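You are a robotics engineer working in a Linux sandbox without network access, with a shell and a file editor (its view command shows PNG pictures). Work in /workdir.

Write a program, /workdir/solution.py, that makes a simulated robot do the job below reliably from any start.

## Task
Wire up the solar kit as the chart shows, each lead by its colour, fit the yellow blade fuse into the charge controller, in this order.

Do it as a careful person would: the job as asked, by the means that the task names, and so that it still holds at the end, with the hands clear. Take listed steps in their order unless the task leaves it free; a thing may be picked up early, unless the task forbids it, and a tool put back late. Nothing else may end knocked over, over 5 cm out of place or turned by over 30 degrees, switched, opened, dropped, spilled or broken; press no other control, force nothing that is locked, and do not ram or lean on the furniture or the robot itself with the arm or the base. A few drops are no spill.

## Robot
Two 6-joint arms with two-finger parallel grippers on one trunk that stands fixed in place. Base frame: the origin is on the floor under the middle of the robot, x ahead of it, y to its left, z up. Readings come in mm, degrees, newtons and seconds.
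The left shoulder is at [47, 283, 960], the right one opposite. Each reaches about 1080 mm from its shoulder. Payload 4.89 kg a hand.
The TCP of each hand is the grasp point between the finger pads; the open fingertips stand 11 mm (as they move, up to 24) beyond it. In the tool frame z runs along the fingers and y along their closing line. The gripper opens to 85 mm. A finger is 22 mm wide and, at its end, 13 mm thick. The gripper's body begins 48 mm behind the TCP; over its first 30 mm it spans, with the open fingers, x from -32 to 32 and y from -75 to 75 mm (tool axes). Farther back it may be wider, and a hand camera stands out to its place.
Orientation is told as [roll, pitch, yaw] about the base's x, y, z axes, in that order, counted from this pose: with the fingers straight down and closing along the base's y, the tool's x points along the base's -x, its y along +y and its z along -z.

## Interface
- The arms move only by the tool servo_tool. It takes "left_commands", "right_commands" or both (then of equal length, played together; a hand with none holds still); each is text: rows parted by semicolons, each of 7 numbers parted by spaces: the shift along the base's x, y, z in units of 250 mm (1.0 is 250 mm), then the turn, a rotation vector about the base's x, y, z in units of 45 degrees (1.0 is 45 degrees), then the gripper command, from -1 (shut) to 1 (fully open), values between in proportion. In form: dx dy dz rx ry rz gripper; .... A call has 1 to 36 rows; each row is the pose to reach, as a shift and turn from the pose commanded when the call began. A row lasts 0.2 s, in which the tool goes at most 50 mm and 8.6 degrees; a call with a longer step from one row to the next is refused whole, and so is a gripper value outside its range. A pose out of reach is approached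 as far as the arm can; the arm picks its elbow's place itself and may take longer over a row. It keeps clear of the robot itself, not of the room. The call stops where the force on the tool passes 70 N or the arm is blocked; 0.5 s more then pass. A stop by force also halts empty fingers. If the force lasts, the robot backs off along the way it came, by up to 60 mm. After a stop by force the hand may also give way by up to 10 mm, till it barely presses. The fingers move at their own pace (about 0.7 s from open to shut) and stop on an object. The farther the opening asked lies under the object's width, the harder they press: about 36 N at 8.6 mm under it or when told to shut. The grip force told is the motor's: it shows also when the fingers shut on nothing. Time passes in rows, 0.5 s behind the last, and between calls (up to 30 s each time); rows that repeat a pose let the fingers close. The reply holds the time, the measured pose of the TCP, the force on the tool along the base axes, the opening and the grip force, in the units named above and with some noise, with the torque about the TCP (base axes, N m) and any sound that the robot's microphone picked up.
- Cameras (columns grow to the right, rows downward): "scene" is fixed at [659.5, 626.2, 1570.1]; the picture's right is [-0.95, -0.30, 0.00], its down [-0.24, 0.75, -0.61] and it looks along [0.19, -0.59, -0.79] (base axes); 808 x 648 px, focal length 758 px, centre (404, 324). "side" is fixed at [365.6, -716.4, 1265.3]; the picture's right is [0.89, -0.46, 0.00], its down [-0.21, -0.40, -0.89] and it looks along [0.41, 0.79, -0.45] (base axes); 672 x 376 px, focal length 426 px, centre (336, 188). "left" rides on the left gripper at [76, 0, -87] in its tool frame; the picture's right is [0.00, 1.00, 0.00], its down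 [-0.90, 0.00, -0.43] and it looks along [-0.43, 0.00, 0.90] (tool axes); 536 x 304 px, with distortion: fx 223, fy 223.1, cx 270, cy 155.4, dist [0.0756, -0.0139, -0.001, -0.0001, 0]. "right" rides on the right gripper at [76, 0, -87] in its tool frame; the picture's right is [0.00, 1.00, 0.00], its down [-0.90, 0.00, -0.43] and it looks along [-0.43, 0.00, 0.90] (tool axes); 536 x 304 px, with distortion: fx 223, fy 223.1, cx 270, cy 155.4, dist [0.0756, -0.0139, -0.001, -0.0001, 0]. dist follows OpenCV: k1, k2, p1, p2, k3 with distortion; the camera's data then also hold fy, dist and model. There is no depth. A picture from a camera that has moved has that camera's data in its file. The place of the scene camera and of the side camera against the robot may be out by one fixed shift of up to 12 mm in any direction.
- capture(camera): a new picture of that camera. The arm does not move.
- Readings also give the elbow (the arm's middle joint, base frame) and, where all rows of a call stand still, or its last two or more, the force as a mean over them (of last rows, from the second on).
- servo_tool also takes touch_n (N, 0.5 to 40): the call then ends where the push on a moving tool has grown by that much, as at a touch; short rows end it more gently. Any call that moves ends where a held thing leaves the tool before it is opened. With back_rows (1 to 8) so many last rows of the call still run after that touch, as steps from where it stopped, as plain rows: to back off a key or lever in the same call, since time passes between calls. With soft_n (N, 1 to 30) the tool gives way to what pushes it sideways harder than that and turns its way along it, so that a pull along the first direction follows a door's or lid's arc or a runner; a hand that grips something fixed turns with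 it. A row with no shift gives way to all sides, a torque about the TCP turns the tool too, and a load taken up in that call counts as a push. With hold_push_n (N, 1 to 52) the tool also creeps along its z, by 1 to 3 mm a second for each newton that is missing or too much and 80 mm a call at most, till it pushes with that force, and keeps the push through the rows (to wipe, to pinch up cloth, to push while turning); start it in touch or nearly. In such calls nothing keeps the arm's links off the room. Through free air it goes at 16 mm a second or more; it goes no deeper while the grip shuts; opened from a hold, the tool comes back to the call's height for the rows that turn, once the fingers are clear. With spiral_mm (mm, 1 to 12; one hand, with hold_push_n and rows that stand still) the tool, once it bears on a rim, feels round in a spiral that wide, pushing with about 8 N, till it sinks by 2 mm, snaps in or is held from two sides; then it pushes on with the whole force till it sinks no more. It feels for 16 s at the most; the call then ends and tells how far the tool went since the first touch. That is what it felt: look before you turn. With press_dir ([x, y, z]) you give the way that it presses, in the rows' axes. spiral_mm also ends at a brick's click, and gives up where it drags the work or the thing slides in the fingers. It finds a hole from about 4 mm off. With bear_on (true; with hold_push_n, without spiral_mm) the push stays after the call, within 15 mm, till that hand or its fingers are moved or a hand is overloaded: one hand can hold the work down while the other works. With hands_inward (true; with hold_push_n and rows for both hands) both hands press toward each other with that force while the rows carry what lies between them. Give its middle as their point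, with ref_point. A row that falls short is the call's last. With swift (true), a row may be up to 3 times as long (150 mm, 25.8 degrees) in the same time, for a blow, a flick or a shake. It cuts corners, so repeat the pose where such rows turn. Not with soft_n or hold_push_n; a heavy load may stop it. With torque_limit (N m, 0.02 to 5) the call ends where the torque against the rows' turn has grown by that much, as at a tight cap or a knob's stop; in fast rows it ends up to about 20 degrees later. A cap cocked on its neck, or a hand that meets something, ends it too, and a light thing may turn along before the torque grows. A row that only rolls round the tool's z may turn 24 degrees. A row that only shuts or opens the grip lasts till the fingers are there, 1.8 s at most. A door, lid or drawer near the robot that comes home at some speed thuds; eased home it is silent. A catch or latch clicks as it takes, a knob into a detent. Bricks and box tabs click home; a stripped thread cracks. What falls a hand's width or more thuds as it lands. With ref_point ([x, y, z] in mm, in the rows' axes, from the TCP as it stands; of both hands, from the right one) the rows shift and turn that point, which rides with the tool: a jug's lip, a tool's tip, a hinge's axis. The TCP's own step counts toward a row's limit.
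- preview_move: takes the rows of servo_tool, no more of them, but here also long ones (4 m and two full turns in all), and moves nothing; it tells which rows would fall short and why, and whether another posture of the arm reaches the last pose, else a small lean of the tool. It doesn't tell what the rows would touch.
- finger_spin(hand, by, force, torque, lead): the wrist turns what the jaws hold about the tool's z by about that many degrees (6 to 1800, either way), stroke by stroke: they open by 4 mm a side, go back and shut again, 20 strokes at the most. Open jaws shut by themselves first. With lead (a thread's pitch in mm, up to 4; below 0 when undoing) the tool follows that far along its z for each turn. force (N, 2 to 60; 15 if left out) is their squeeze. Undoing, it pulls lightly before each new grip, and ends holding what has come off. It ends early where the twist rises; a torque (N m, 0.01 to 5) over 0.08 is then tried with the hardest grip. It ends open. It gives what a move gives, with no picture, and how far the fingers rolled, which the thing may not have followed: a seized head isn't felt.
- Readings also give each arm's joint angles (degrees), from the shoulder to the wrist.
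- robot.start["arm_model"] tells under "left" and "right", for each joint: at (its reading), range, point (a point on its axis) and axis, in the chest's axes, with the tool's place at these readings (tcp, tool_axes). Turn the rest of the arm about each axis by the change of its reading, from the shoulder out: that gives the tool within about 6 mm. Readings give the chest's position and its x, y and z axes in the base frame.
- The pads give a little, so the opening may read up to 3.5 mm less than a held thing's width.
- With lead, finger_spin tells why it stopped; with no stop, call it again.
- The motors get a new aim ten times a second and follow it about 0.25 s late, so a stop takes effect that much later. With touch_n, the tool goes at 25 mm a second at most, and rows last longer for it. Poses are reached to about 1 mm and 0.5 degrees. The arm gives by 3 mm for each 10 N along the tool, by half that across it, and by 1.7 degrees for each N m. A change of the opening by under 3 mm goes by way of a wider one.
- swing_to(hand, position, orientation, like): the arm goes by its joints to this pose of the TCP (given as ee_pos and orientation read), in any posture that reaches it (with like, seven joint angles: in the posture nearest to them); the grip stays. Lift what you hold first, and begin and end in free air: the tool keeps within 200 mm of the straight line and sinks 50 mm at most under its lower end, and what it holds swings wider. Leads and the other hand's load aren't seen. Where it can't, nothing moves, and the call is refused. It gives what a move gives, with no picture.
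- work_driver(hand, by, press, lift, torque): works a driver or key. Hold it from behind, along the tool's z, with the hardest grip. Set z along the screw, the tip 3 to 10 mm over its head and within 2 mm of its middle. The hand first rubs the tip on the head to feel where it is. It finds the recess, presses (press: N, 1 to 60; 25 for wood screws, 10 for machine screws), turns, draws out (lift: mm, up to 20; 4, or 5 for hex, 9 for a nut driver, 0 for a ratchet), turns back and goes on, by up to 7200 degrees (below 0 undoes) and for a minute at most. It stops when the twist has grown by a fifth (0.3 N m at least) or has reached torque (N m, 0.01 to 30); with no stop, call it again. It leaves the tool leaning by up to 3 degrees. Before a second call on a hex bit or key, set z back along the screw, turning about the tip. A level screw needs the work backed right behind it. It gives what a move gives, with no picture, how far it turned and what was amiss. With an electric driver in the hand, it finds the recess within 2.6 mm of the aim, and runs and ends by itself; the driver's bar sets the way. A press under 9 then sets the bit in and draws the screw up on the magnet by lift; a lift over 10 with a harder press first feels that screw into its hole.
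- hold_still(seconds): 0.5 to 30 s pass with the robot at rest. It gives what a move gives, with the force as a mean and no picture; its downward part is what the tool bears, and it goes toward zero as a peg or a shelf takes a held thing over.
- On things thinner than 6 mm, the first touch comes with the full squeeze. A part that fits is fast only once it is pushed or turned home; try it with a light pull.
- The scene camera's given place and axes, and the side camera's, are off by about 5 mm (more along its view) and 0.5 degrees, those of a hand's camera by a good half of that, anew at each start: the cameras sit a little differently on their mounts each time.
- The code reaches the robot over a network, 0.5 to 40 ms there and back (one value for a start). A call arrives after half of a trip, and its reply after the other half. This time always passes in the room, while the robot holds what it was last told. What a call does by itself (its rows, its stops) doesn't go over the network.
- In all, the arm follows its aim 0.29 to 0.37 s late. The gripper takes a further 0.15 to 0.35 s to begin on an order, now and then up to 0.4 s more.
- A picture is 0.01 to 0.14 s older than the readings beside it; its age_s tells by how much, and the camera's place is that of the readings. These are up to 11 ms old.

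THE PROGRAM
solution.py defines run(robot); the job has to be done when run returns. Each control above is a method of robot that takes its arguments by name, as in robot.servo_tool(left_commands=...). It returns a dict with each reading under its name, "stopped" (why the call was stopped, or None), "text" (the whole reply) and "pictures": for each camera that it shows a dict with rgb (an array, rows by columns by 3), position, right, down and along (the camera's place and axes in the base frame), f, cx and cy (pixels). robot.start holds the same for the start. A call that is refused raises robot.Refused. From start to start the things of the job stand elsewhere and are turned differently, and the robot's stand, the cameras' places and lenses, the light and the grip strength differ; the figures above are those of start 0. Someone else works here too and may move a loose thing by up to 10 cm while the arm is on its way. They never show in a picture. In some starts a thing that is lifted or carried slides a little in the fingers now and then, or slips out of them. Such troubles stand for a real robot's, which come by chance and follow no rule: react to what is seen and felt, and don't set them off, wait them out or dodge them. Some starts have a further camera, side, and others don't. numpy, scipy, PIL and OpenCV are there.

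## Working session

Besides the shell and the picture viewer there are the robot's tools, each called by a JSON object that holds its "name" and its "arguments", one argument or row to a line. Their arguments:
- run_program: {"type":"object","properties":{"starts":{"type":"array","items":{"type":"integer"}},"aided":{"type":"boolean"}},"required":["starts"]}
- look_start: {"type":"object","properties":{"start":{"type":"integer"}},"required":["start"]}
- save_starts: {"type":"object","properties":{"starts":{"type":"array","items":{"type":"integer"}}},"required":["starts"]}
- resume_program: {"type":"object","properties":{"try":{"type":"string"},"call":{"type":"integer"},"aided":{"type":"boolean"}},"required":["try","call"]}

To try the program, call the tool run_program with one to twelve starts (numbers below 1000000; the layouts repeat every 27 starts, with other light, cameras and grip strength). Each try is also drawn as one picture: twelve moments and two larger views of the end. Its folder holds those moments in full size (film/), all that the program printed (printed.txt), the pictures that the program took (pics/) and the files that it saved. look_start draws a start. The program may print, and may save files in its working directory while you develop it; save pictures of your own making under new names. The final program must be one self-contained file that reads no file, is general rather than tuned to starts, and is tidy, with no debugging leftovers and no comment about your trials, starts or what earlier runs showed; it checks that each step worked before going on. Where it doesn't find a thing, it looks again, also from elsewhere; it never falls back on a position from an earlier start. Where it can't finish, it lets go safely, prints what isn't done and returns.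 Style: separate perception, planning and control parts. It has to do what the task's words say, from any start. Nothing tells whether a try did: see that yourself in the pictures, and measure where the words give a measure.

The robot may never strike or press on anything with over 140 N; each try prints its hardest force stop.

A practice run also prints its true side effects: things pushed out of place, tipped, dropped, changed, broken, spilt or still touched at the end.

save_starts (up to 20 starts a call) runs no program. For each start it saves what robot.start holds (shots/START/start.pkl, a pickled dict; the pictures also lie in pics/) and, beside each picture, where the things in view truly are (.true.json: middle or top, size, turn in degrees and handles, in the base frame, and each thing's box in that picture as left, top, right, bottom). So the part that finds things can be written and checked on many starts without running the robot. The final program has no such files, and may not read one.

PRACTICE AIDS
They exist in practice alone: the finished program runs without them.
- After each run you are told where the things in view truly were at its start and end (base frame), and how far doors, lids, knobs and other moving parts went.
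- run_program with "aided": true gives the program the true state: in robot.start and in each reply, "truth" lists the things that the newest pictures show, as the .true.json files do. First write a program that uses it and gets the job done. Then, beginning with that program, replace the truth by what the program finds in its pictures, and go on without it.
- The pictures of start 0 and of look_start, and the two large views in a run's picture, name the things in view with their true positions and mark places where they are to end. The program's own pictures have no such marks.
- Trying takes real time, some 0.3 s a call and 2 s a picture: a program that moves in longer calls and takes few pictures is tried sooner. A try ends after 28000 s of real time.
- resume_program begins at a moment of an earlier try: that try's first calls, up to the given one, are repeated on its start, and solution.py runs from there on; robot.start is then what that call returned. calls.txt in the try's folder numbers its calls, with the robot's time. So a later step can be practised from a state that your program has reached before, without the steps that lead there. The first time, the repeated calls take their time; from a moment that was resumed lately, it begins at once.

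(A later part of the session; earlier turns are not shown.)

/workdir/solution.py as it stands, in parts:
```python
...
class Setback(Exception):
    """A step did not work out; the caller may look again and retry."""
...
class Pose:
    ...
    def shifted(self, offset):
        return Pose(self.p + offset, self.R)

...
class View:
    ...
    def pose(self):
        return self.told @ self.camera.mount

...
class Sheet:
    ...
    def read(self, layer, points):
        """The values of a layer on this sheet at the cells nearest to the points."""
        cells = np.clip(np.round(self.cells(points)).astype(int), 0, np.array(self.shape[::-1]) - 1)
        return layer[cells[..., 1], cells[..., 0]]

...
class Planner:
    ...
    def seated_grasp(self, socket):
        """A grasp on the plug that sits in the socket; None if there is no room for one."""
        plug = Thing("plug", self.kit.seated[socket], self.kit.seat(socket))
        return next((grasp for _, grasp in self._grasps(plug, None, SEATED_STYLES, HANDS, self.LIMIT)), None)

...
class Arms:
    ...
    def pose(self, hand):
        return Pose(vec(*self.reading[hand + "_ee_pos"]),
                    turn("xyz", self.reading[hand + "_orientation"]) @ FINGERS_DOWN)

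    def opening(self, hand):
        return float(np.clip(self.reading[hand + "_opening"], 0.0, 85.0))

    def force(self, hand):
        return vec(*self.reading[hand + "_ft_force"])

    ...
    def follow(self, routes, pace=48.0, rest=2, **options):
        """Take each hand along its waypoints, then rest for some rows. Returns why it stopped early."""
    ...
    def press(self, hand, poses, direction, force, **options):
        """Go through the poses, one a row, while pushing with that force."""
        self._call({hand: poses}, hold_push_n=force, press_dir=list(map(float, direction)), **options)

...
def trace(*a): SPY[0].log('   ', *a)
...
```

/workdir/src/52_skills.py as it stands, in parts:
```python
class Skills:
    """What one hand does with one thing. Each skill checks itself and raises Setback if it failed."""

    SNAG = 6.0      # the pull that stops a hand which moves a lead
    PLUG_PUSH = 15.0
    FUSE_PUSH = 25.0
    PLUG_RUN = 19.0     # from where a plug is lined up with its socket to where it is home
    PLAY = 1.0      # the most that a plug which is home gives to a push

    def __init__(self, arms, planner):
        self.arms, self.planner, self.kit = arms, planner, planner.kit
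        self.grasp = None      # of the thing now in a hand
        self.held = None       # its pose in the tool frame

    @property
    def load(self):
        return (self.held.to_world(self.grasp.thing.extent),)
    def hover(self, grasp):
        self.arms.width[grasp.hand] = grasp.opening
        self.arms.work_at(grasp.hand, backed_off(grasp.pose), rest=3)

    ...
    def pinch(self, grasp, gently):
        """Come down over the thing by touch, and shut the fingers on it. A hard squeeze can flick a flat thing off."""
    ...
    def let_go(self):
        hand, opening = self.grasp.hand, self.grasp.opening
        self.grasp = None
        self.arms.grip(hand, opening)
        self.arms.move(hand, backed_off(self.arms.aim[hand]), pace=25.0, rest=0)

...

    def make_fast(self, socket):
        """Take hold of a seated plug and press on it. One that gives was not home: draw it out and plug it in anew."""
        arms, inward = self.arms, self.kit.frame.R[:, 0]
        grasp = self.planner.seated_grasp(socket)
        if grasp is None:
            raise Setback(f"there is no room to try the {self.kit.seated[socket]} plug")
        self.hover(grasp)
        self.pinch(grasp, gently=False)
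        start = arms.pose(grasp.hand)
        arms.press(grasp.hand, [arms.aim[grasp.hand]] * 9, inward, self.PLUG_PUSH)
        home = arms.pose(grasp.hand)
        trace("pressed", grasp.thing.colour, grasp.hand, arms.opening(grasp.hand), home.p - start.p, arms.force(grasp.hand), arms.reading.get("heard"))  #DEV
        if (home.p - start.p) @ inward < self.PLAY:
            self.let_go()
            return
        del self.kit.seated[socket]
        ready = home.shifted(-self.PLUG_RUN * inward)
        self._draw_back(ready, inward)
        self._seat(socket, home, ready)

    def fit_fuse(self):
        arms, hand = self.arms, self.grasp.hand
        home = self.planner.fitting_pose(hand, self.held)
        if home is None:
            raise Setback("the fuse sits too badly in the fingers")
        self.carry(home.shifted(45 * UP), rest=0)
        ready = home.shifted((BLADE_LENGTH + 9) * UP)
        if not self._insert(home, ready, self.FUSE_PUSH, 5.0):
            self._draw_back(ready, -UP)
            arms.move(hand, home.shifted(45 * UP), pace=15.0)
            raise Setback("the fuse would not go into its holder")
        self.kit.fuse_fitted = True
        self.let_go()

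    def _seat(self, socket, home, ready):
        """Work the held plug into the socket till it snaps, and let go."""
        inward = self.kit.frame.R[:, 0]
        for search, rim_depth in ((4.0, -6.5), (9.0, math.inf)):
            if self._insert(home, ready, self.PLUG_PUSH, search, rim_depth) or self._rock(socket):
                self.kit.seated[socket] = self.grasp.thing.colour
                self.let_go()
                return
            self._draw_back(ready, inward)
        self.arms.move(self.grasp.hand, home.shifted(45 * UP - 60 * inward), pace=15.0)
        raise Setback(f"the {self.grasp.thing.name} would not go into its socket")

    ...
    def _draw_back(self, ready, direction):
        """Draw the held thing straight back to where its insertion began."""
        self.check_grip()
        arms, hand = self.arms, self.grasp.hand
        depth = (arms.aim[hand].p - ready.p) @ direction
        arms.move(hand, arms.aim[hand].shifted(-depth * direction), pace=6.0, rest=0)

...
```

```bash
cd /workdir && python3 - <<'E'
s=open('src/52_skills.py').read()
a=s.index("    def make_fast(self, socket):"); b=s.index("    def fit_fuse(self):")
s=s[:a]+'''    def make_fast(self, socket):
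        """Take hold of a seated plug and try it. One that has play is not home: draw it out and plug it in anew."""
        inward = self.kit.frame.R[:, 0]
        for _ in range(3):
            grasp = self.planner.seated_grasp(socket)
            if grasp is None:
                raise Setback(f"there is no room to try the {self.kit.seated[socket]} plug")
            self.hover(grasp)
            self.pinch(grasp, gently=False)
            if self._play(inward) < self.PLAY:
                self.let_go()
                return
            del self.kit.seated[socket]
            home = self.arms.pose(grasp.hand)
            ready = home.shifted(-self.PLUG_RUN * inward)
            self._draw_back(ready, inward)
            self._seat(socket, home, ready)

'''+s[b:]
s=s.replace('''    def _seat(self, socket,''','''    def _play(self, inward):
        """How far the held plug moves between a light pull and a push."""
        arms, hand = self.arms, self.grasp.hand
        arms.follow({hand: [arms.pose(hand).shifted(-1.2 * inward)]}, pace=2.0, rest=4)
        pulled = arms.pose(hand)
        arms.press(hand, [arms.aim[hand]] * 9, inward, self.PLUG_PUSH)
        trace("pressed", self.grasp.thing.colour, hand, arms.opening(hand), arms.pose(hand).p - pulled.p, arms.force(hand), arms.reading.get("heard"))  #DEV
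        return (arms.pose(hand).p - pulled.p) @ inward

    def _seat(self, socket,''')
s=s.replace('''    SNAG = 6.0      # the pull that stops a hand which moves a lead
    PLUG_PUSH = 15.0
    FUSE_PUSH = 25.0
    PLUG_RUN = 19.0     # from where a plug is lined up with its socket to where it is home
    PLAY = 1.0      # the most that a plug which is home gives to a push
''','''    SNAG = 6.0             # the pull that stops a hand which moves a lead
    PLUG_PUSH = 15.0
    FUSE_PUSH = 25.0
    PLUG_RUN = 19.0        # from where a plug is lined up with its socket to where it is home
    PLAY = 1.0             # the most that a plug which is home moves when it is tried
''')
open('src/52_skills.py','w').write(s)
E
python3 tools/build.py final; awk 'length>120' solution.py; python3 tmp/unused.py; cp solution.py tmp/final_036.py; rm -rf tmp/src_036; cp -r src tmp/src_036; grep -n "def make_fast" -B18 -A75 solution.py; grep -n "def make_plugs_fast" -A14 solution.py; grep -n "def seated_in_line" -A5 solution.py; grep -n "open(\|pickle\|truth\|trace" solution.py
```

```text
2541 lines
never loaded: ['_', '__init__', '__matmul__', '__post_init__', 'run']
1987-        """Draw the held thing along the table to the place, and let go."""
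1988-        arms, hand = self.arms, self.grasp.hand
1989-        start = arms.aim[hand].shifted(2 * UP)
1990-        arms.follow({hand: [start, place @ self.grasp.thing.pose.inverse() @ start]}, pace=5.0, touch_n=self.SNAG)
1991-        self.let_go()
1992-
1993-    def plug_in(self, socket):
1994-        hand, inward = self.grasp.hand, self.kit.frame.R[:, 0]
1995-        home = self.planner.plugging_pose(hand, self.held, socket)
1996-        if home is None:
1997-            raise Setback(f"the {self.grasp.thing.name} sits too badly in the fingers")
1998-        if self.grasp.thing.colour in self.kit.seated.values():
1999-            self.swing_out(socket)
2000-        ready = home.shifted(-self.PLUG_RUN * inward)
2001-        self.carry(home.shifted(45 * UP - 45 * inward), rest=0)
2002-        self.arms.move(hand, ready.shifted(8 * UP - 6 * inward), ready, pace=20.0, rest=0)
2003-        self._seat(socket, home, ready)
2004-
2005:    def make_fast(self, socket):
2006-        """Take hold of a seated plug and try it. One that has play is not home: draw it out and plug it in anew."""
2007-        inward = self.kit.frame.R[:, 0]
2008-        for _ in range(3):
2009-            grasp = self.planner.seated_grasp(socket)
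2010-            if grasp is None:
2011-                raise Setback(f"there is no room to try the {self.kit.seated[socket]} plug")
2012-            self.hover(grasp)
2013-            self.pinch(grasp, gently=False)
2014-            if self._play(inward) < self.PLAY:
2015-                self.let_go()
2016-                return
2017-            del self.kit.seated[socket]
2018-            home = self.arms.pose(grasp.hand)
2019-            ready = home.shifted(-self.PLUG_RUN * inward)
2020-            self._draw_back(ready, inward)
2021-            self._seat(socket, home, ready)
2022-
2023-    def fit_fuse(self):
2024-        arms, hand = self.arms, self.grasp.hand
2025-        home = self.planner.fitting_pose(hand, self.held)
2026-        if home is None:
2027-            raise Setback("the fuse sits too badly in the fingers")
2028-        self.carry(home.shifted(45 * UP), rest=0)
2029-        ready = home.shifted((BLADE_LENGTH + 9) * UP)
2030-        if not self._insert(home, ready, self.FUSE_PUSH, 5.0):
2031-            self._draw_back(ready, -UP)
2032-            arms.move(hand, home.shifted(45 * UP), pace=15.0)
2033-            raise Setback("the fuse would not go into its holder")
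2034-        self.kit.fuse_fitted = True
2035-        self.let_go()
2036-
2037-    def _play(self, inward):
2038-        """How far the held plug moves between a light pull and a push."""
2039-        arms, hand = self.arms, self.grasp.hand
2040-        arms.follow({hand: [arms.pose(hand).shifted(-1.2 * inward)]}, pace=2.0, rest=4)
2041-        pulled = arms.pose(hand)
2042-        arms.press(hand, [arms.aim[hand]] * 9, inward, self.PLUG_PUSH)
2043-        return (arms.pose(hand).p - pulled.p) @ inward
2044-
2045-    def _seat(self, socket, home, ready):
2046-        """Work the held plug into the socket till it snaps, and let go."""
2047-        inward = self.kit.frame.R[:, 0]
2048-        for search, rim_depth in ((4.0, -6.5), (9.0, math.inf)):
2049-            if self._insert(home, ready, self.PLUG_PUSH, search, rim_depth) or self._rock(socket):
2050-                self.kit.seated[socket] = self.grasp.thing.colour
2051-                self.let_go()
2052-                return
2053-            self._draw_back(ready, inward)
2054-        self.arms.move(self.grasp.hand, home.shifted(45 * UP - 60 * inward), pace=15.0)
2055-        raise Setback(f"the {self.grasp.thing.name} would not go into its socket")
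2056-
2057-    def _insert(self, home, ready, force, search, rim_depth=math.inf):
2058-        """Push the held thing in; feel for the opening if it stops short of rim_depth. True if it is heard to catch."""
2059-        arms, hand, direction = self.arms, self.grasp.hand, unit(home.p - ready.p)
2060-        arms.settle(hand, ready)
2061-        self.check_grip()
2062-        arms.probe(hand, home.shifted(0.6 * force * direction), force, pace=2.5)
2063-        if not arms.heard_catch() and (arms.pose(hand).p - home.p) @ direction < rim_depth:
2064-            arms.press(hand, [arms.aim[hand]] * 5, direction, 1.2 * force, spiral_mm=search)
2065-        return arms.heard_catch()
2066-
2067-    def _draw_back(self, ready, direction):
2068-        """Draw the held thing straight back to where its insertion began."""
2069-        self.check_grip()
2070-        arms, hand = self.arms, self.grasp.hand
2071-        depth = (arms.aim[hand].p - ready.p) @ direction
2072-        arms.move(hand, arms.aim[hand].shifted(-depth * direction), pace=6.0, rest=0)
2073-
2074-    def _rock(self, socket):
2075-        """A plug that sits aslant binds. Rock it about the socket's mouth; True once it is heard to catch."""
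2076-        arms, hand, inward, now = self.arms, self.grasp.hand, self.kit.frame.R[:, 0], 0.0
2077-        for goal in (-12, -24, 12, 0):
2078-            start, steps = arms.aim[hand], np.arange(3.0, abs(goal - now) + 1, 3.0) * np.sign(goal - now)
2079-            poses = list(itertools.takewhile(
2080-                lambda pose: arms.space.gap(hand, pose.shifted(-4 * inward), self.grasp.opening, 18.0) > 0.5,
2487:    def make_plugs_fast(self):
2488-        """A tug on its lead can ease a seated plug out by less than a picture shows."""
2489-        self._update_space("plug")
2490-        for socket in self.kit.seated_in_line():
2491-            try:
2492-                self.skills.make_fast(socket)
2493-            except Setback as setback:
2494-                print(f"Setback: {setback}")
2495-                if isinstance(setback, EmptyGrip):
2496-                    del self.kit.seated[socket]
2497-                self._recover()
2498-
2499-    def restore_rest(self):
2500-        """Put the fuse rest back if the leads have swept it aside."""
2501-        home = self.rest_home
237:    def seated_in_line(self):
238-        """The sockets that hold a plug, from right to left."""
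239-        return sorted(self.seated, key=lambda socket: self.sockets[socket][1])
240-
241-    def plug_boxes(self):
242-        """The seated plugs' boxes in frame, each with the stiff first stretch of its lead."""
```

{"name": "run_program", "arguments": {
  "starts": [3012,3013,3014,3015,3016,3017]
}}

```text
start 3012: the program ran to its end; ended at 1305 s after 383 calls; force stops 0; side effects: none; picture: runs/036_start3012/film.png
truly, at the start (base frame, mm): yellow kit lead middle [637.0, -254.0, 743.0]; yellow barrel plug middle [613.0, -93.0, 747.0], turned 91.0 degrees; yellow barrel plug middle [657.0, -93.0, 747.0], turned 76.0 degrees; red kit lead middle [766.0, -308.0, 743.0]; red barrel plug middle [769.0, -146.0, 747.0], turned 109.0 degrees; red barrel plug middle [812.0, -152.0, 747.0], turned 58.0 degrees; white kit lead middle [568.0, 243.0, 733.0]; white barrel plug middle [633.0, 96.0, 747.0], turned -121.0 degrees; white barrel plug middle [670.0, 119.0, 747.0], turned -153.0 degrees; blue kit lead middle [700.0, 190.0, 743.0]; blue barrel plug middle [767.0, 43.0, 747.0], turned 139.0 degrees; blue barrel plug middle [804.0, 66.0, 747.0], turned 119.0 degrees; yellow blade fuse middle [844.0, -44.0, 744.0], turned -176.0 degrees; charge controller middle [941.0, 0.0, 779.0], turned -90.0 degrees; fuse rest middle [683.0, 0.0, 748.0], turned -112.0 degrees
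truly, at the end (base frame, mm): yellow kit lead middle [754.0, 209.0, 752.0]; yellow barrel plug middle [866.0, 24.0, 775.0], turned 88.0 degrees; yellow barrel plug middle [866.0, 385.0, 775.0], turned 111.0 degrees; red kit lead middle [710.0, 156.0, 753.0]; red barrel plug middle [866.0, 214.0, 775.0], turned 90.0 degrees; red barrel plug middle [866.0, 74.0, 775.0], turned 94.0 degrees; white kit lead middle [747.0, -143.0, 771.0]; white barrel plug middle [866.0, -76.0, 775.0], turned -89.0 degrees; white barrel plug middle [866.0, -220.0, 775.0], turned 13.0 degrees; blue kit lead middle [753.0, -206.0, 753.0]; blue barrel plug middle [866.0, -25.0, 775.0], turned -65.0 degrees; blue barrel plug middle [866.0, -376.0, 775.0], turned -85.0 degrees; yellow blade fuse middle [925.0, 0.0, 823.0], turned 90.0 degrees; charge controller middle [941.0, 0.0, 779.0], turned -90.0 degrees
Setback: the fingers shut to 13.2 mm on the yellow fuse
Done: the kit is wired and the fuse is fitted.

start 3013: the program ran to its end; ended at 1172 s after 358 calls; force stops 0; side effects: none; picture: runs/036_start3013/film.png
truly, at the start (base frame, mm): yellow kit lead middle [614.0, -147.0, 743.0]; yellow barrel plug middle [620.0, 15.0, 747.0], turned 81.0 degrees; yellow barrel plug middle [663.0, 7.0, 747.0], turned 66.0 degrees; red kit lead middle [769.0, -266.0, 743.0]; red barrel plug middle [722.0, -111.0, 747.0], turned 127.0 degrees; red barrel plug middle [766.0, -104.0, 747.0], turned 76.0 degrees; white kit lead middle [713.0, 139.0, 743.0]; white barrel plug middle [715.0, -23.0, 747.0], turned 104.0 degrees; white barrel plug middle [758.0, -17.0, 747.0], turned 95.0 degrees; blue kit lead middle [778.0, 108.0, 744.0]; blue barrel plug middle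 [820.0, -44.0, 747.0], turned 126.0 degrees; blue barrel plug middle [861.0, -27.0, 747.0], turned 168.0 degrees; yellow blade fuse middle [899.0, -149.0, 744.0], turned -74.0 degrees; charge controller middle [941.0, 0.0, 779.0], turned -90.0 degrees
truly, at the end (base frame, mm): yellow kit lead middle [754.0, 199.0, 756.0]; yellow barrel plug middle [866.0, 25.0, 775.0], turned -92.0 degrees; yellow barrel plug middle [866.0, 385.0, 775.0], turned 96.0 degrees; red kit lead middle [717.0, 148.0, 764.0]; red barrel plug middle [866.0, 75.0, 775.0], turned 24.0 degrees; red barrel plug middle [866.0, 215.0, 774.0], turned 55.0 degrees; white kit lead middle [709.0, -150.0, 759.0]; white barrel plug middle [866.0, -75.0, 775.0], turned 82.0 degrees; white barrel plug middle [866.0, -220.0, 775.0], turned -138.0 degrees; blue kit lead middle [771.0, -208.0, 751.0]; blue barrel plug middle [866.0, -25.0, 775.0], turned 90.0 degrees; blue barrel plug middle [866.0, -375.0, 775.0], turned -78.0 degrees; yellow blade fuse middle [925.0, 0.0, 823.0], turned 90.0 degrees; charge controller middle [941.0, 0.0, 779.0], turned -90.0 degrees
Done: the kit is wired and the fuse is fitted.

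start 3014: the program ran to its end; ended at 1300 s after 395 calls; force stops 0; side effects: none; picture: runs/036_start3014/film.png
truly, at the start (base frame, mm): yellow kit lead middle [609.0, -138.0, 743.0]; yellow barrel plug middle [648.0, 19.0, 747.0], turned 21.0 degrees; yellow barrel plug middle [689.0, 3.0, 747.0], turned 22.0 degrees; red kit lead middle [672.0, -262.0, 743.0]; red barrel plug middle [724.0, -108.0, 747.0], turned 91.0 degrees; red barrel plug middle [763.0, -128.0, 747.0], turned 41.0 degrees; white kit lead middle [741.0, 327.0, 745.0]; white barrel plug middle [661.0, 187.0, 747.0], turned -144.0 degrees; white barrel plug middle [701.0, 171.0, 747.0], turned -113.0 degrees; blue kit lead middle [748.0, 294.0, 743.0]; blue barrel plug middle [753.0, 132.0, 747.0], turned -171.0 degrees; blue barrel plug middle [796.0, 138.0, 747.0], turned 149.0 degrees; yellow blade fuse middle [831.0, -35.0, 744.0], turned 125.0 degrees; charge controller middle [941.0, 0.0, 779.0], turned -90.0 degrees
truly, at the end (base frame, mm): yellow kit lead middle [751.0, 197.0, 752.0]; yellow barrel plug middle [866.0, 25.0, 775.0], turned 93.0 degrees; yellow barrel plug middle [866.0, 385.0, 775.0], turned -173.0 degrees; red kit lead middle [768.0, 105.0, 757.0]; red barrel plug middle [866.0, 75.0, 775.0], turned -125.0 degrees; red barrel plug middle [866.0, 215.0, 775.0], turned 71.0 degrees; white kit lead middle [708.0, -152.0, 758.0]; white barrel plug middle [866.0, -220.0, 775.0], turned 90.0 degrees; white barrel plug middle [866.0, -75.0, 775.0], turned 36.0 degrees; blue kit lead middle [737.0, -196.0, 752.0]; blue barrel plug middle [866.0, -25.0, 775.0], turned 84.0 degrees; blue barrel plug middle [866.0, -375.0, 775.0],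 turned -85.0 degrees; yellow blade fuse middle [925.0, 0.0, 823.0], turned -90.0 degrees; charge controller middle [941.0, 0.0, 779.0], turned -90.0 degrees
Setback: the yellow fuse is no longer where it was
Done: the kit is wired and the fuse is fitted.

start 3015: the program ran to its end; ended at 1195 s after 363 calls; force stops 0; side effects: none; picture: runs/036_start3015/film.png
truly, at the start (base frame, mm): yellow kit lead middle [580.0, -331.0, 740.0]; yellow barrel plug middle [618.0, -173.0, 747.0], turned -36.0 degrees; yellow barrel plug middle [659.0, -189.0, 747.0], turned -12.0 degrees; red kit lead middle [795.0, -204.0, 743.0]; red barrel plug middle [787.0, -42.0, 747.0], turned 113.0 degrees; red barrel plug middle [831.0, -46.0, 747.0], turned 62.0 degrees; white kit lead middle [586.0, 176.0, 742.0]; white barrel plug middle [605.0, 15.0, 747.0], turned -165.0 degrees; white barrel plug middle [647.0, 26.0, 747.0], turned 176.0 degrees; blue kit lead middle [794.0, 237.0, 743.0]; blue barrel plug middle [767.0, 91.0, 747.0], turned 65.0 degrees; blue barrel plug middle [807.0, 73.0, 747.0], turned 68.0 degrees; yellow blade fuse middle [625.0, -40.0, 744.0], turned 88.0 degrees; charge controller middle [941.0, -50.0, 779.0], turned -90.0 degrees; fuse rest middle [672.0, -51.0, 748.0], turned -74.0 degrees
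truly, at the end (base frame, mm): yellow kit lead middle [754.0, 158.0, 753.0]; yellow barrel plug middle [865.0, -25.0, 776.0], turned -155.0 degrees; yellow barrel plug middle [866.0, 335.0, 775.0], turned 147.0 degrees; red kit lead middle [709.0, 103.0, 752.0]; red barrel plug middle [866.0, 165.0, 775.0], turned 94.0 degrees; red barrel plug middle [866.0, 25.0, 775.0], turned 101.0 degrees; white kit lead middle [773.0, -235.0, 756.0]; white barrel plug middle [866.0, -125.0, 775.0], turned 80.0 degrees; white barrel plug middle [866.0, -270.0, 775.0], turned 64.0 degrees; blue kit lead middle [766.0, -268.0, 754.0]; blue barrel plug middle [866.0, -75.0, 775.0], turned 82.0 degrees; blue barrel plug middle [866.0, -425.0, 775.0], turned 75.0 degrees; yellow blade fuse middle [925.0, -51.0, 823.0], turned -90.0 degrees; charge controller middle [941.0, -50.0, 779.0], turned -90.0 degrees
Done: the kit is wired and the fuse is fitted.

start 3016: the program ran to its end; ended at 1404 s after 393 calls; force stops 0; side effects: none; picture: runs/036_start3016/film.png
truly, at the start (base frame, mm): yellow kit lead middle [625.0, -74.0, 743.0]; yellow barrel plug middle [652.0, 86.0, 747.0], turned 74.0 degrees; yellow barrel plug middle [694.0, 73.0, 747.0], turned 58.0 degrees; red kit lead middle [835.0, -21.0, 743.0]; red barrel plug middle [808.0, 119.0, 747.0], turned 146.0 degrees; red barrel plug middle [845.0, 142.0, 747.0], turned 100.0 degrees; white kit lead middle [676.0, 497.0, 744.0]; white barrel plug middle [635.0, 341.0, 747.0], turned 146.0 degrees; white barrel plug middle [678.0, 335.0, 747.0], turned 124.0 degrees; blue kit lead middle [750.0, 530.0, 743.0]; blue barrel plug middle [814.0, 379.0, 747.0], turned 121.0 degrees;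 blue barrel plug middle [850.0, 406.0, 747.0], turned 102.0 degrees; yellow blade fuse middle [864.0, 315.0, 744.0], turned -175.0 degrees; charge controller middle [941.0, 200.0, 779.0], turned -90.0 degrees; fuse rest middle [706.0, 186.0, 748.0], turned -95.0 degrees
truly, at the end (base frame, mm): yellow kit lead middle [739.0, 407.0, 755.0]; yellow barrel plug middle [866.0, 225.0, 775.0], turned -103.0 degrees; yellow barrel plug middle [866.0, 585.0, 775.0], turned 90.0 degrees; red kit lead middle [761.0, 383.0, 761.0]; red barrel plug middle [866.0, 275.0, 775.0], turned 95.0 degrees; red barrel plug middle [866.0, 415.0, 775.0], turned -45.0 degrees; white kit lead middle [709.0, 55.0, 755.0]; white barrel plug middle [866.0, -20.0, 775.0], turned 96.0 degrees; white barrel plug middle [866.0, 125.0, 775.0], turned -150.0 degrees; blue kit lead middle [736.0, 2.0, 754.0]; blue barrel plug middle [866.0, 175.0, 775.0], turned 69.0 degrees; blue barrel plug middle [866.0, -175.0, 775.0], turned -92.0 degrees; yellow blade fuse middle [925.0, 200.0, 823.0], turned 90.0 degrees; charge controller middle [941.0, 200.0, 779.0], turned -90.0 degrees
Done: the kit is wired and the fuse is fitted.

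start 3017: the program ran to its end; ended at 1340 s after 400 calls; force stops 0; side effects: none; picture: runs/036_start3017/film.png
truly, at the start (base frame, mm): yellow kit lead middle [709.0, -357.0, 743.0]; yellow barrel plug middle [707.0, -195.0, 747.0], turned 86.0 degrees; yellow barrel plug middle [750.0, -200.0, 747.0], turned 68.0 degrees; red kit lead middle [729.0, -220.0, 744.0]; red barrel plug middle [773.0, -67.0, 747.0], turned 58.0 degrees; red barrel plug middle [814.0, -85.0, 747.0], turned 71.0 degrees; white kit lead middle [575.0, 255.0, 738.0]; white barrel plug middle [622.0, 100.0, 747.0], turned -139.0 degrees; white barrel plug middle [662.0, 118.0, 747.0], turned -166.0 degrees; blue kit lead middle [786.0, 253.0, 743.0]; blue barrel plug middle [722.0, 104.0, 747.0], turned 91.0 degrees; blue barrel plug middle [765.0, 92.0, 747.0], turned 71.0 degrees; yellow blade fuse middle [843.0, 56.0, 744.0], turned -100.0 degrees; charge controller middle [941.0, 0.0, 779.0], turned -90.0 degrees; fuse rest middle [707.0, -19.0, 748.0], turned -88.0 degrees
truly, at the end (base frame, mm): yellow kit lead middle [742.0, 207.0, 758.0]; yellow barrel plug middle [866.0, 25.0, 775.0], turned -147.0 degrees; yellow barrel plug middle [866.0, 385.0, 775.0], turned 90.0 degrees; red kit lead middle [773.0, 213.0, 756.0]; red barrel plug middle [866.0, 75.0, 775.0], turned -92.0 degrees; red barrel plug middle [866.0, 215.0, 775.0], turned 90.0 degrees; white kit lead middle [708.0, -154.0, 759.0]; white barrel plug middle [866.0, -220.0, 775.0], turned 89.0 degrees; white barrel plug middle [866.0, -75.0, 775.0], turned 90.0 degrees; blue kit lead middle [763.0, -201.0, 752.0]; blue barrel plug middle [866.0, -25.0, 775.0], turned 79.0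 degrees; blue barrel plug middle [866.0, -375.0, 775.0], turned 24.0 degrees; yellow blade fuse middle [925.0, 0.0, 823.0], turned 90.0 degrees; charge controller middle [941.0, 0.0, 779.0], turned -90.0 degrees
Done: the kit is wired and the fuse is fitted.
```

View /workdir/runs/036_start3012/film.png

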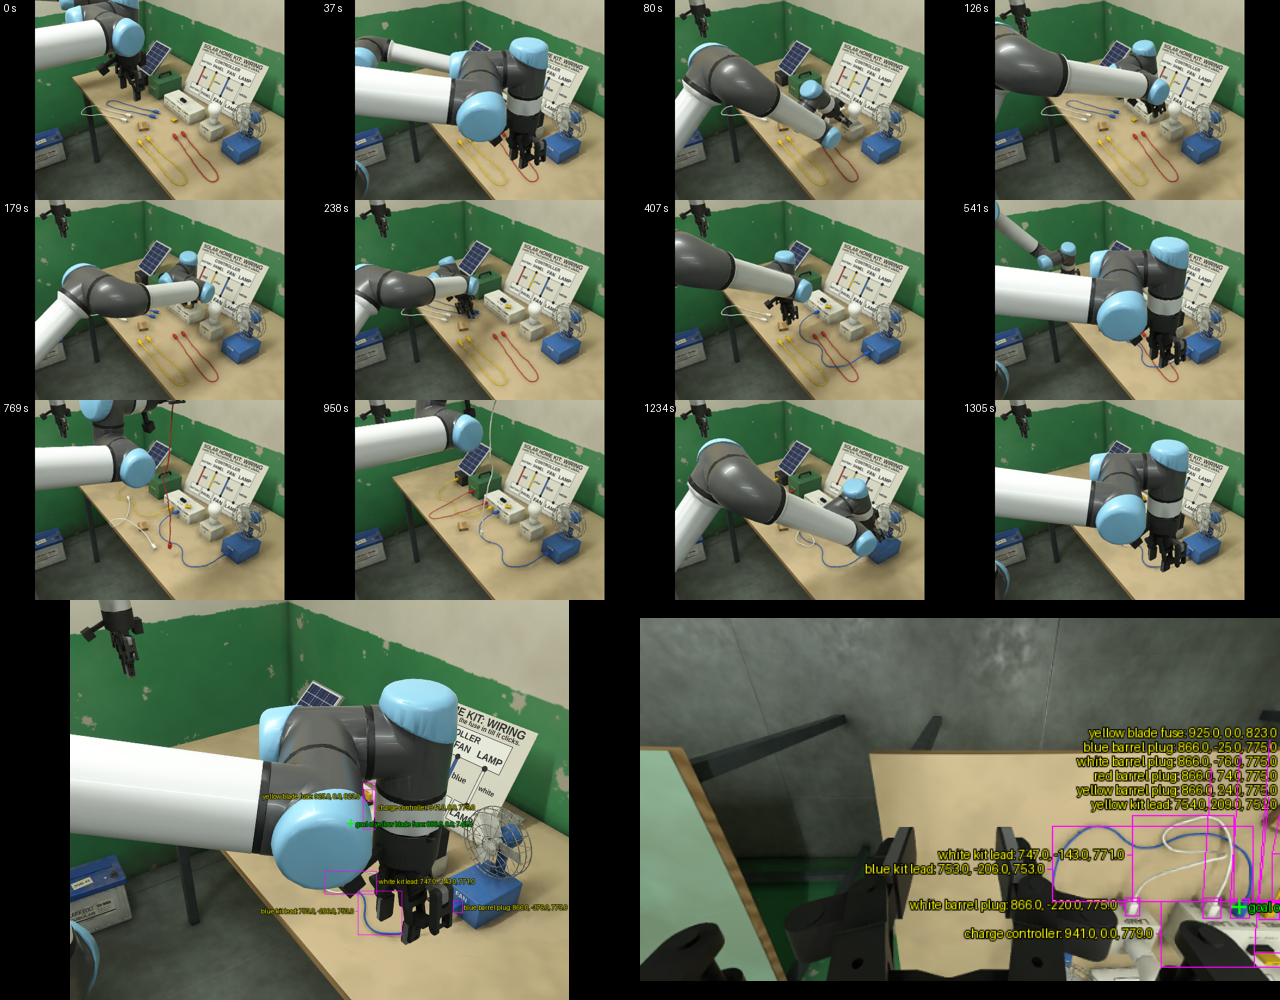

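{"name": "run_program", "arguments": {
  "starts": [3018,3019,3020,3021,3022,3023]
}}

```text
start 3018: the program ran to its end; ended at 1334 s after 383 calls; force stops 0; side effects: none; picture: runs/037_start3018/film.png
truly, at the start (base frame, mm): yellow kit lead middle [715.0, -414.0, 743.0]; yellow barrel plug middle [634.0, -274.0, 747.0], turned 114.0 degrees; yellow barrel plug middle [674.0, -257.0, 747.0], turned 153.0 degrees; red kit lead middle [722.0, -247.0, 747.0]; red barrel plug middle [803.0, -109.0, 747.0], turned 45.0 degrees; red barrel plug middle [838.0, -137.0, 747.0], turned 60.0 degrees; white kit lead middle [668.0, 227.0, 743.0]; white barrel plug middle [657.0, 65.0, 747.0], turned 101.0 degrees; white barrel plug middle [701.0, 68.0, 747.0], turned 88.0 degrees; blue kit lead middle [828.0, 211.0, 743.0]; blue barrel plug middle [818.0, 69.0, 747.0], turned 59.0 degrees; blue barrel plug middle [858.0, 50.0, 747.0], turned 69.0 degrees; yellow blade fuse middle [806.0, -50.0, 744.0], turned 134.0 degrees; charge controller middle [941.0, -100.0, 779.0], turned -90.0 degrees; fuse rest middle [700.0, -98.0, 748.0], turned -80.0 degrees
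truly, at the end (base frame, mm): yellow kit lead middle [757.0, 102.0, 764.0]; yellow barrel plug middle [866.0, -75.0, 774.0], turned -48.0 degrees; yellow barrel plug middle [866.0, 284.0, 775.0], turned 96.0 degrees; red kit lead middle [716.0, 70.0, 770.0]; red barrel plug middle [865.0, -25.0, 774.0], turned -10.0 degrees; red barrel plug middle [866.0, 115.0, 775.0], turned 90.0 degrees; white kit lead middle [710.0, -250.0, 762.0]; white barrel plug middle [866.0, -175.0, 775.0], turned -62.0 degrees; white barrel plug middle [866.0, -320.0, 775.0], turned -95.0 degrees; blue kit lead middle [766.0, -324.0, 751.0]; blue barrel plug middle [865.0, -125.0, 775.0], turned 30.0 degrees; blue barrel plug middle [865.0, -475.0, 775.0], turned 169.0 degrees; yellow blade fuse middle [925.0, -100.0, 823.0], turned 90.0 degrees; charge controller middle [941.0, -100.0, 779.0], turned -90.0 degrees
Done: the kit is wired and the fuse is fitted.

start 3019: the program ran to its end; ended at 1290 s after 374 calls; force stops 0; side effects: none; picture: runs/037_start3019/film.png
truly, at the start (base frame, mm): yellow kit lead middle [611.0, -216.0, 743.0]; yellow barrel plug middle [637.0, -56.0, 747.0], turned 53.0 degrees; yellow barrel plug middle [679.0, -69.0, 747.0], turned 52.0 degrees; red kit lead middle [824.0, -200.0, 743.0]; red barrel plug middle [791.0, -41.0, 747.0], turned 122.0 degrees; red barrel plug middle [835.0, -38.0, 747.0], turned 71.0 degrees; white kit lead middle [618.0, 283.0, 743.0]; white barrel plug middle [653.0, 124.0, 747.0], turned 125.0 degrees; white barrel plug middle [694.0, 139.0, 747.0], turned 108.0 degrees; blue kit lead middle [805.0, 336.0, 743.0]; blue barrel plug middle [801.0, 174.0, 747.0], turned 113.0 degrees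; blue barrel plug middle [845.0, 179.0, 747.0], turned 93.0 degrees; yellow blade fuse middle [822.0, 106.0, 744.0], turned 6.0 degrees; charge controller middle [941.0, 50.0, 779.0], turned -90.0 degrees; fuse rest middle [700.0, 36.0, 748.0], turned -94.0 degrees
truly, at the end (base frame, mm): yellow kit lead middle [735.0, 255.0, 752.0]; yellow barrel plug middle [866.0, 435.0, 775.0], turned -90.0 degrees; yellow barrel plug middle [866.0, 75.0, 775.0], turned -27.0 degrees; red kit lead middle [764.0, 234.0, 756.0]; red barrel plug middle [866.0, 124.0, 775.0], turned 83.0 degrees; red barrel plug middle [866.0, 265.0, 775.0], turned -113.0 degrees; white kit lead middle [767.0, -134.0, 761.0]; white barrel plug middle [866.0, -170.0, 775.0], turned -89.0 degrees; white barrel plug middle [866.0, -25.0, 775.0], turned -112.0 degrees; blue kit lead middle [762.0, -148.0, 752.0]; blue barrel plug middle [866.0, 25.0, 775.0], turned 132.0 degrees; blue barrel plug middle [866.0, -325.0, 775.0], turned -91.0 degrees; yellow blade fuse middle [925.0, 50.0, 823.0], turned 90.0 degrees; charge controller middle [941.0, 50.0, 779.0], turned -90.0 degrees
Done: the kit is wired and the fuse is fitted.

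start 3020: the program ran to its end; ended at 1264 s after 384 calls; force stops 0; side effects: none; picture: runs/037_start3020/film.png
truly, at the start (base frame, mm): yellow kit lead middle [665.0, -293.0, 743.0]; yellow barrel plug middle [647.0, -132.0, 747.0], turned 89.0 degrees; yellow barrel plug middle [692.0, -133.0, 747.0], turned 74.0 degrees; red kit lead middle [818.0, -215.0, 743.0]; red barrel plug middle [818.0, -69.0, 747.0], turned 133.0 degrees; red barrel plug middle [860.0, -56.0, 747.0], turned 85.0 degrees; white kit lead middle [623.0, 323.0, 743.0]; white barrel plug middle [642.0, 162.0, 747.0], turned 112.0 degrees; white barrel plug middle [684.0, 173.0, 747.0], turned 99.0 degrees; blue kit lead middle [792.0, 407.0, 743.0]; blue barrel plug middle [779.0, 260.0, 747.0], turned 69.0 degrees; blue barrel plug middle [820.0, 245.0, 747.0], turned 73.0 degrees; yellow blade fuse middle [806.0, 125.0, 744.0], turned 61.0 degrees; charge controller middle [941.0, 50.0, 779.0], turned -90.0 degrees; fuse rest middle [677.0, 47.0, 748.0], turned -96.0 degrees
truly, at the end (base frame, mm): yellow kit lead middle [735.0, 259.0, 752.0]; yellow barrel plug middle [866.0, 435.0, 775.0], turned 90.0 degrees; yellow barrel plug middle [866.0, 75.0, 775.0], turned 55.0 degrees; red kit lead middle [776.0, 251.0, 756.0]; red barrel plug middle [866.0, 125.0, 775.0], turned 63.0 degrees; red barrel plug middle [866.0, 265.0, 775.0], turned 104.0 degrees; white kit lead middle [725.0, -80.0, 757.0]; white barrel plug middle [866.0, -170.0, 775.0], turned -94.0 degrees; white barrel plug middle [866.0, -25.0, 775.0], turned 100.0 degrees; blue kit lead middle [762.0, -148.0, 752.0]; blue barrel plug middle [866.0, 24.0, 775.0], turned -97.0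 degrees; blue barrel plug middle [866.0, -325.0, 775.0], turned -49.0 degrees; yellow blade fuse middle [925.0, 50.0, 823.0], turned 90.0 degrees; charge controller middle [941.0, 50.0, 779.0], turned -90.0 degrees
Done: the kit is wired and the fuse is fitted.

start 3021: the program ran to its end; ended at 1321 s after 397 calls; force stops 0; side effects: none; picture: runs/037_start3021/film.png
truly, at the start (base frame, mm): yellow kit lead middle [721.0, -181.0, 743.0]; yellow barrel plug middle [653.0, -34.0, 747.0], turned 169.0 degrees; yellow barrel plug middle [695.0, -21.0, 747.0], turned 166.0 degrees; red kit lead middle [795.0, -210.0, 744.0]; red barrel plug middle [820.0, -50.0, 747.0], turned 100.0 degrees; red barrel plug middle [862.0, -62.0, 747.0], turned 57.0 degrees; white kit lead middle [543.0, 363.0, 695.0]; white barrel plug middle [610.0, 235.0, 747.0], turned -55.0 degrees; white barrel plug middle [644.0, 262.0, 747.0], turned -50.0 degrees; blue kit lead middle [788.0, 367.0, 743.0]; blue barrel plug middle [723.0, 219.0, 747.0], turned 91.0 degrees; blue barrel plug middle [765.0, 207.0, 747.0], turned 71.0 degrees; yellow blade fuse middle [732.0, 119.0, 744.0], turned 40.0 degrees; charge controller middle [941.0, 100.0, 779.0], turned -90.0 degrees; fuse rest middle [841.0, 159.0, 748.0], turned -130.0 degrees
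truly, at the end (base frame, mm): yellow kit lead middle [743.0, 292.0, 764.0]; yellow barrel plug middle [866.0, 484.0, 775.0], turned -66.0 degrees; yellow barrel plug middle [866.0, 124.0, 775.0], turned 95.0 degrees; red kit lead middle [709.0, 236.0, 763.0]; red barrel plug middle [866.0, 315.0, 775.0], turned -62.0 degrees; red barrel plug middle [866.0, 175.0, 775.0], turned 91.0 degrees; white kit lead middle [728.0, -48.0, 772.0]; white barrel plug middle [866.0, -120.0, 775.0], turned 107.0 degrees; white barrel plug middle [866.0, 25.0, 775.0], turned 90.0 degrees; blue kit lead middle [736.0, -103.0, 754.0]; blue barrel plug middle [866.0, 75.0, 775.0], turned 89.0 degrees; blue barrel plug middle [866.0, -275.0, 775.0], turned -92.0 degrees; yellow blade fuse middle [925.0, 100.0, 823.0], turned 90.0 degrees; charge controller middle [941.0, 100.0, 779.0], turned -90.0 degrees
Setback: the fingers shut to 23.7 mm on the yellow fuse
Setback: the fingers met something above the red plug
Done: the kit is wired and the fuse is fitted.

start 3022: the program ran to its end; ended at 1298 s after 373 calls; force stops 0; side effects: none; picture: runs/037_start3022/film.png
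truly, at the start (base frame, mm): yellow kit lead middle [746.0, -290.0, 744.0]; yellow barrel plug middle [635.0, -172.0, 747.0], turned -36.0 degrees; yellow barrel plug middle [672.0, -146.0, 747.0], turned -58.0 degrees; red kit lead middle [731.0, -233.0, 744.0]; red barrel plug middle [755.0, -73.0, 747.0], turned 33.0 degrees; red barrel plug middle [798.0, -84.0, 747.0], turned 22.0 degrees; white kit lead middle [696.0, 135.0, 743.0]; white barrel plug middle [643.0, -18.0, 747.0], turned 83.0 degrees; white barrel plug middle [687.0, -27.0, 747.0], turned 76.0 degrees; blue kit lead middle [798.0, 228.0, 743.0]; blue barrel plug middle [824.0, 80.0, 747.0], turned 84.0 degrees; blue barrel plug middle [868.0, 79.0, 747.0], turned 92.0 degrees; yellow blade fuse middle [719.0, 89.0, 747.0], turned -5.0 degrees; charge controller middle [941.0, 0.0, 779.0], turned -90.0 degrees; fuse rest middle [766.0, 10.0, 748.0], turned -75.0 degrees
truly, at the end (base frame, mm): yellow kit lead middle [738.0, 204.0, 754.0]; yellow barrel plug middle [866.0, 25.0, 775.0], turned -82.0 degrees; yellow barrel plug middle [866.0, 385.0, 775.0], turned 66.0 degrees; red kit lead middle [709.0, 157.0, 764.0]; red barrel plug middle [866.0, 75.0, 775.0], turned -12.0 degrees; red barrel plug middle [866.0, 215.0, 775.0], turned 90.0 degrees; white kit lead middle [749.0, -196.0, 764.0]; white barrel plug middle [866.0, -75.0, 775.0], turned 71.0 degrees; white barrel plug middle [866.0, -220.0, 775.0], turned 71.0 degrees; blue kit lead middle [766.0, -197.0, 752.0]; blue barrel plug middle [866.0, -25.0, 775.0], turned 87.0 degrees; blue barrel plug middle [865.0, -375.0, 775.0], turned 84.0 degrees; yellow blade fuse middle [925.0, -1.0, 823.0], turned 90.0 degrees; charge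 controller middle [941.0, 0.0, 779.0], turned -90.0 degrees
Done: the kit is wired and the fuse is fitted.

start 3023: the program ran to its end; ended at 1231 s after 370 calls; force stops 0; side effects: none; picture: runs/037_start3023/film.png
truly, at the start (base frame, mm): yellow kit lead middle [592.0, -275.0, 742.0]; yellow barrel plug middle [623.0, -116.0, 747.0], turned -9.0 degrees; yellow barrel plug middle [664.0, -130.0, 747.0], turned -2.0 degrees; red kit lead middle [835.0, -313.0, 743.0]; red barrel plug middle [820.0, -151.0, 747.0], turned 115.0 degrees; red barrel plug middle [864.0, -153.0, 747.0], turned 64.0 degrees; white kit lead middle [725.0, 245.0, 743.0]; white barrel plug middle [650.0, 102.0, 747.0], turned 77.0 degrees; white barrel plug middle [691.0, 87.0, 747.0], turned 64.0 degrees; blue kit lead middle [830.0, 118.0, 743.0]; blue barrel plug middle [810.0, -43.0, 747.0], turned 108.0 degrees; blue barrel plug middle [854.0, -42.0, 747.0], turned 87.0 degrees; yellow blade fuse middle [626.0, -2.0, 744.0], turned -123.0 degrees; charge controller middle [941.0, 0.0, 779.0], turned -90.0 degrees; fuse rest middle [704.0, -15.0, 748.0], turned -78.0 degrees
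truly, at the end (base frame, mm): yellow kit lead middle [753.0, 199.0, 753.0]; yellow barrel plug middle [866.0, 25.0, 775.0], turned 83.0 degrees; yellow barrel plug middle [866.0, 385.0, 775.0], turned 91.0 degrees; red kit lead middle [709.0, 131.0, 753.0]; red barrel plug middle [866.0, 215.0, 775.0], turned 88.0 degrees; red barrel plug middle [866.0, 75.0, 775.0], turned -170.0 degrees; white kit lead middle [709.0, -136.0, 755.0]; white barrel plug middle [866.0, -75.0, 775.0], turned -115.0 degrees; white barrel plug middle [866.0, -220.0, 775.0], turned 84.0 degrees; blue kit lead middle [757.0, -211.0, 751.0]; blue barrel plug middle [866.0, -25.0, 775.0], turned -69.0 degrees; blue barrel plug middle [866.0, -375.0, 775.0], turned -81.0 degrees; yellow blade fuse middle [925.0, 0.0, 823.0], turned 90.0 degrees; charge controller middle [941.0, 0.0, 779.0], turned -90.0 degrees
Done: the kit is wired and the fuse is fitted.
```

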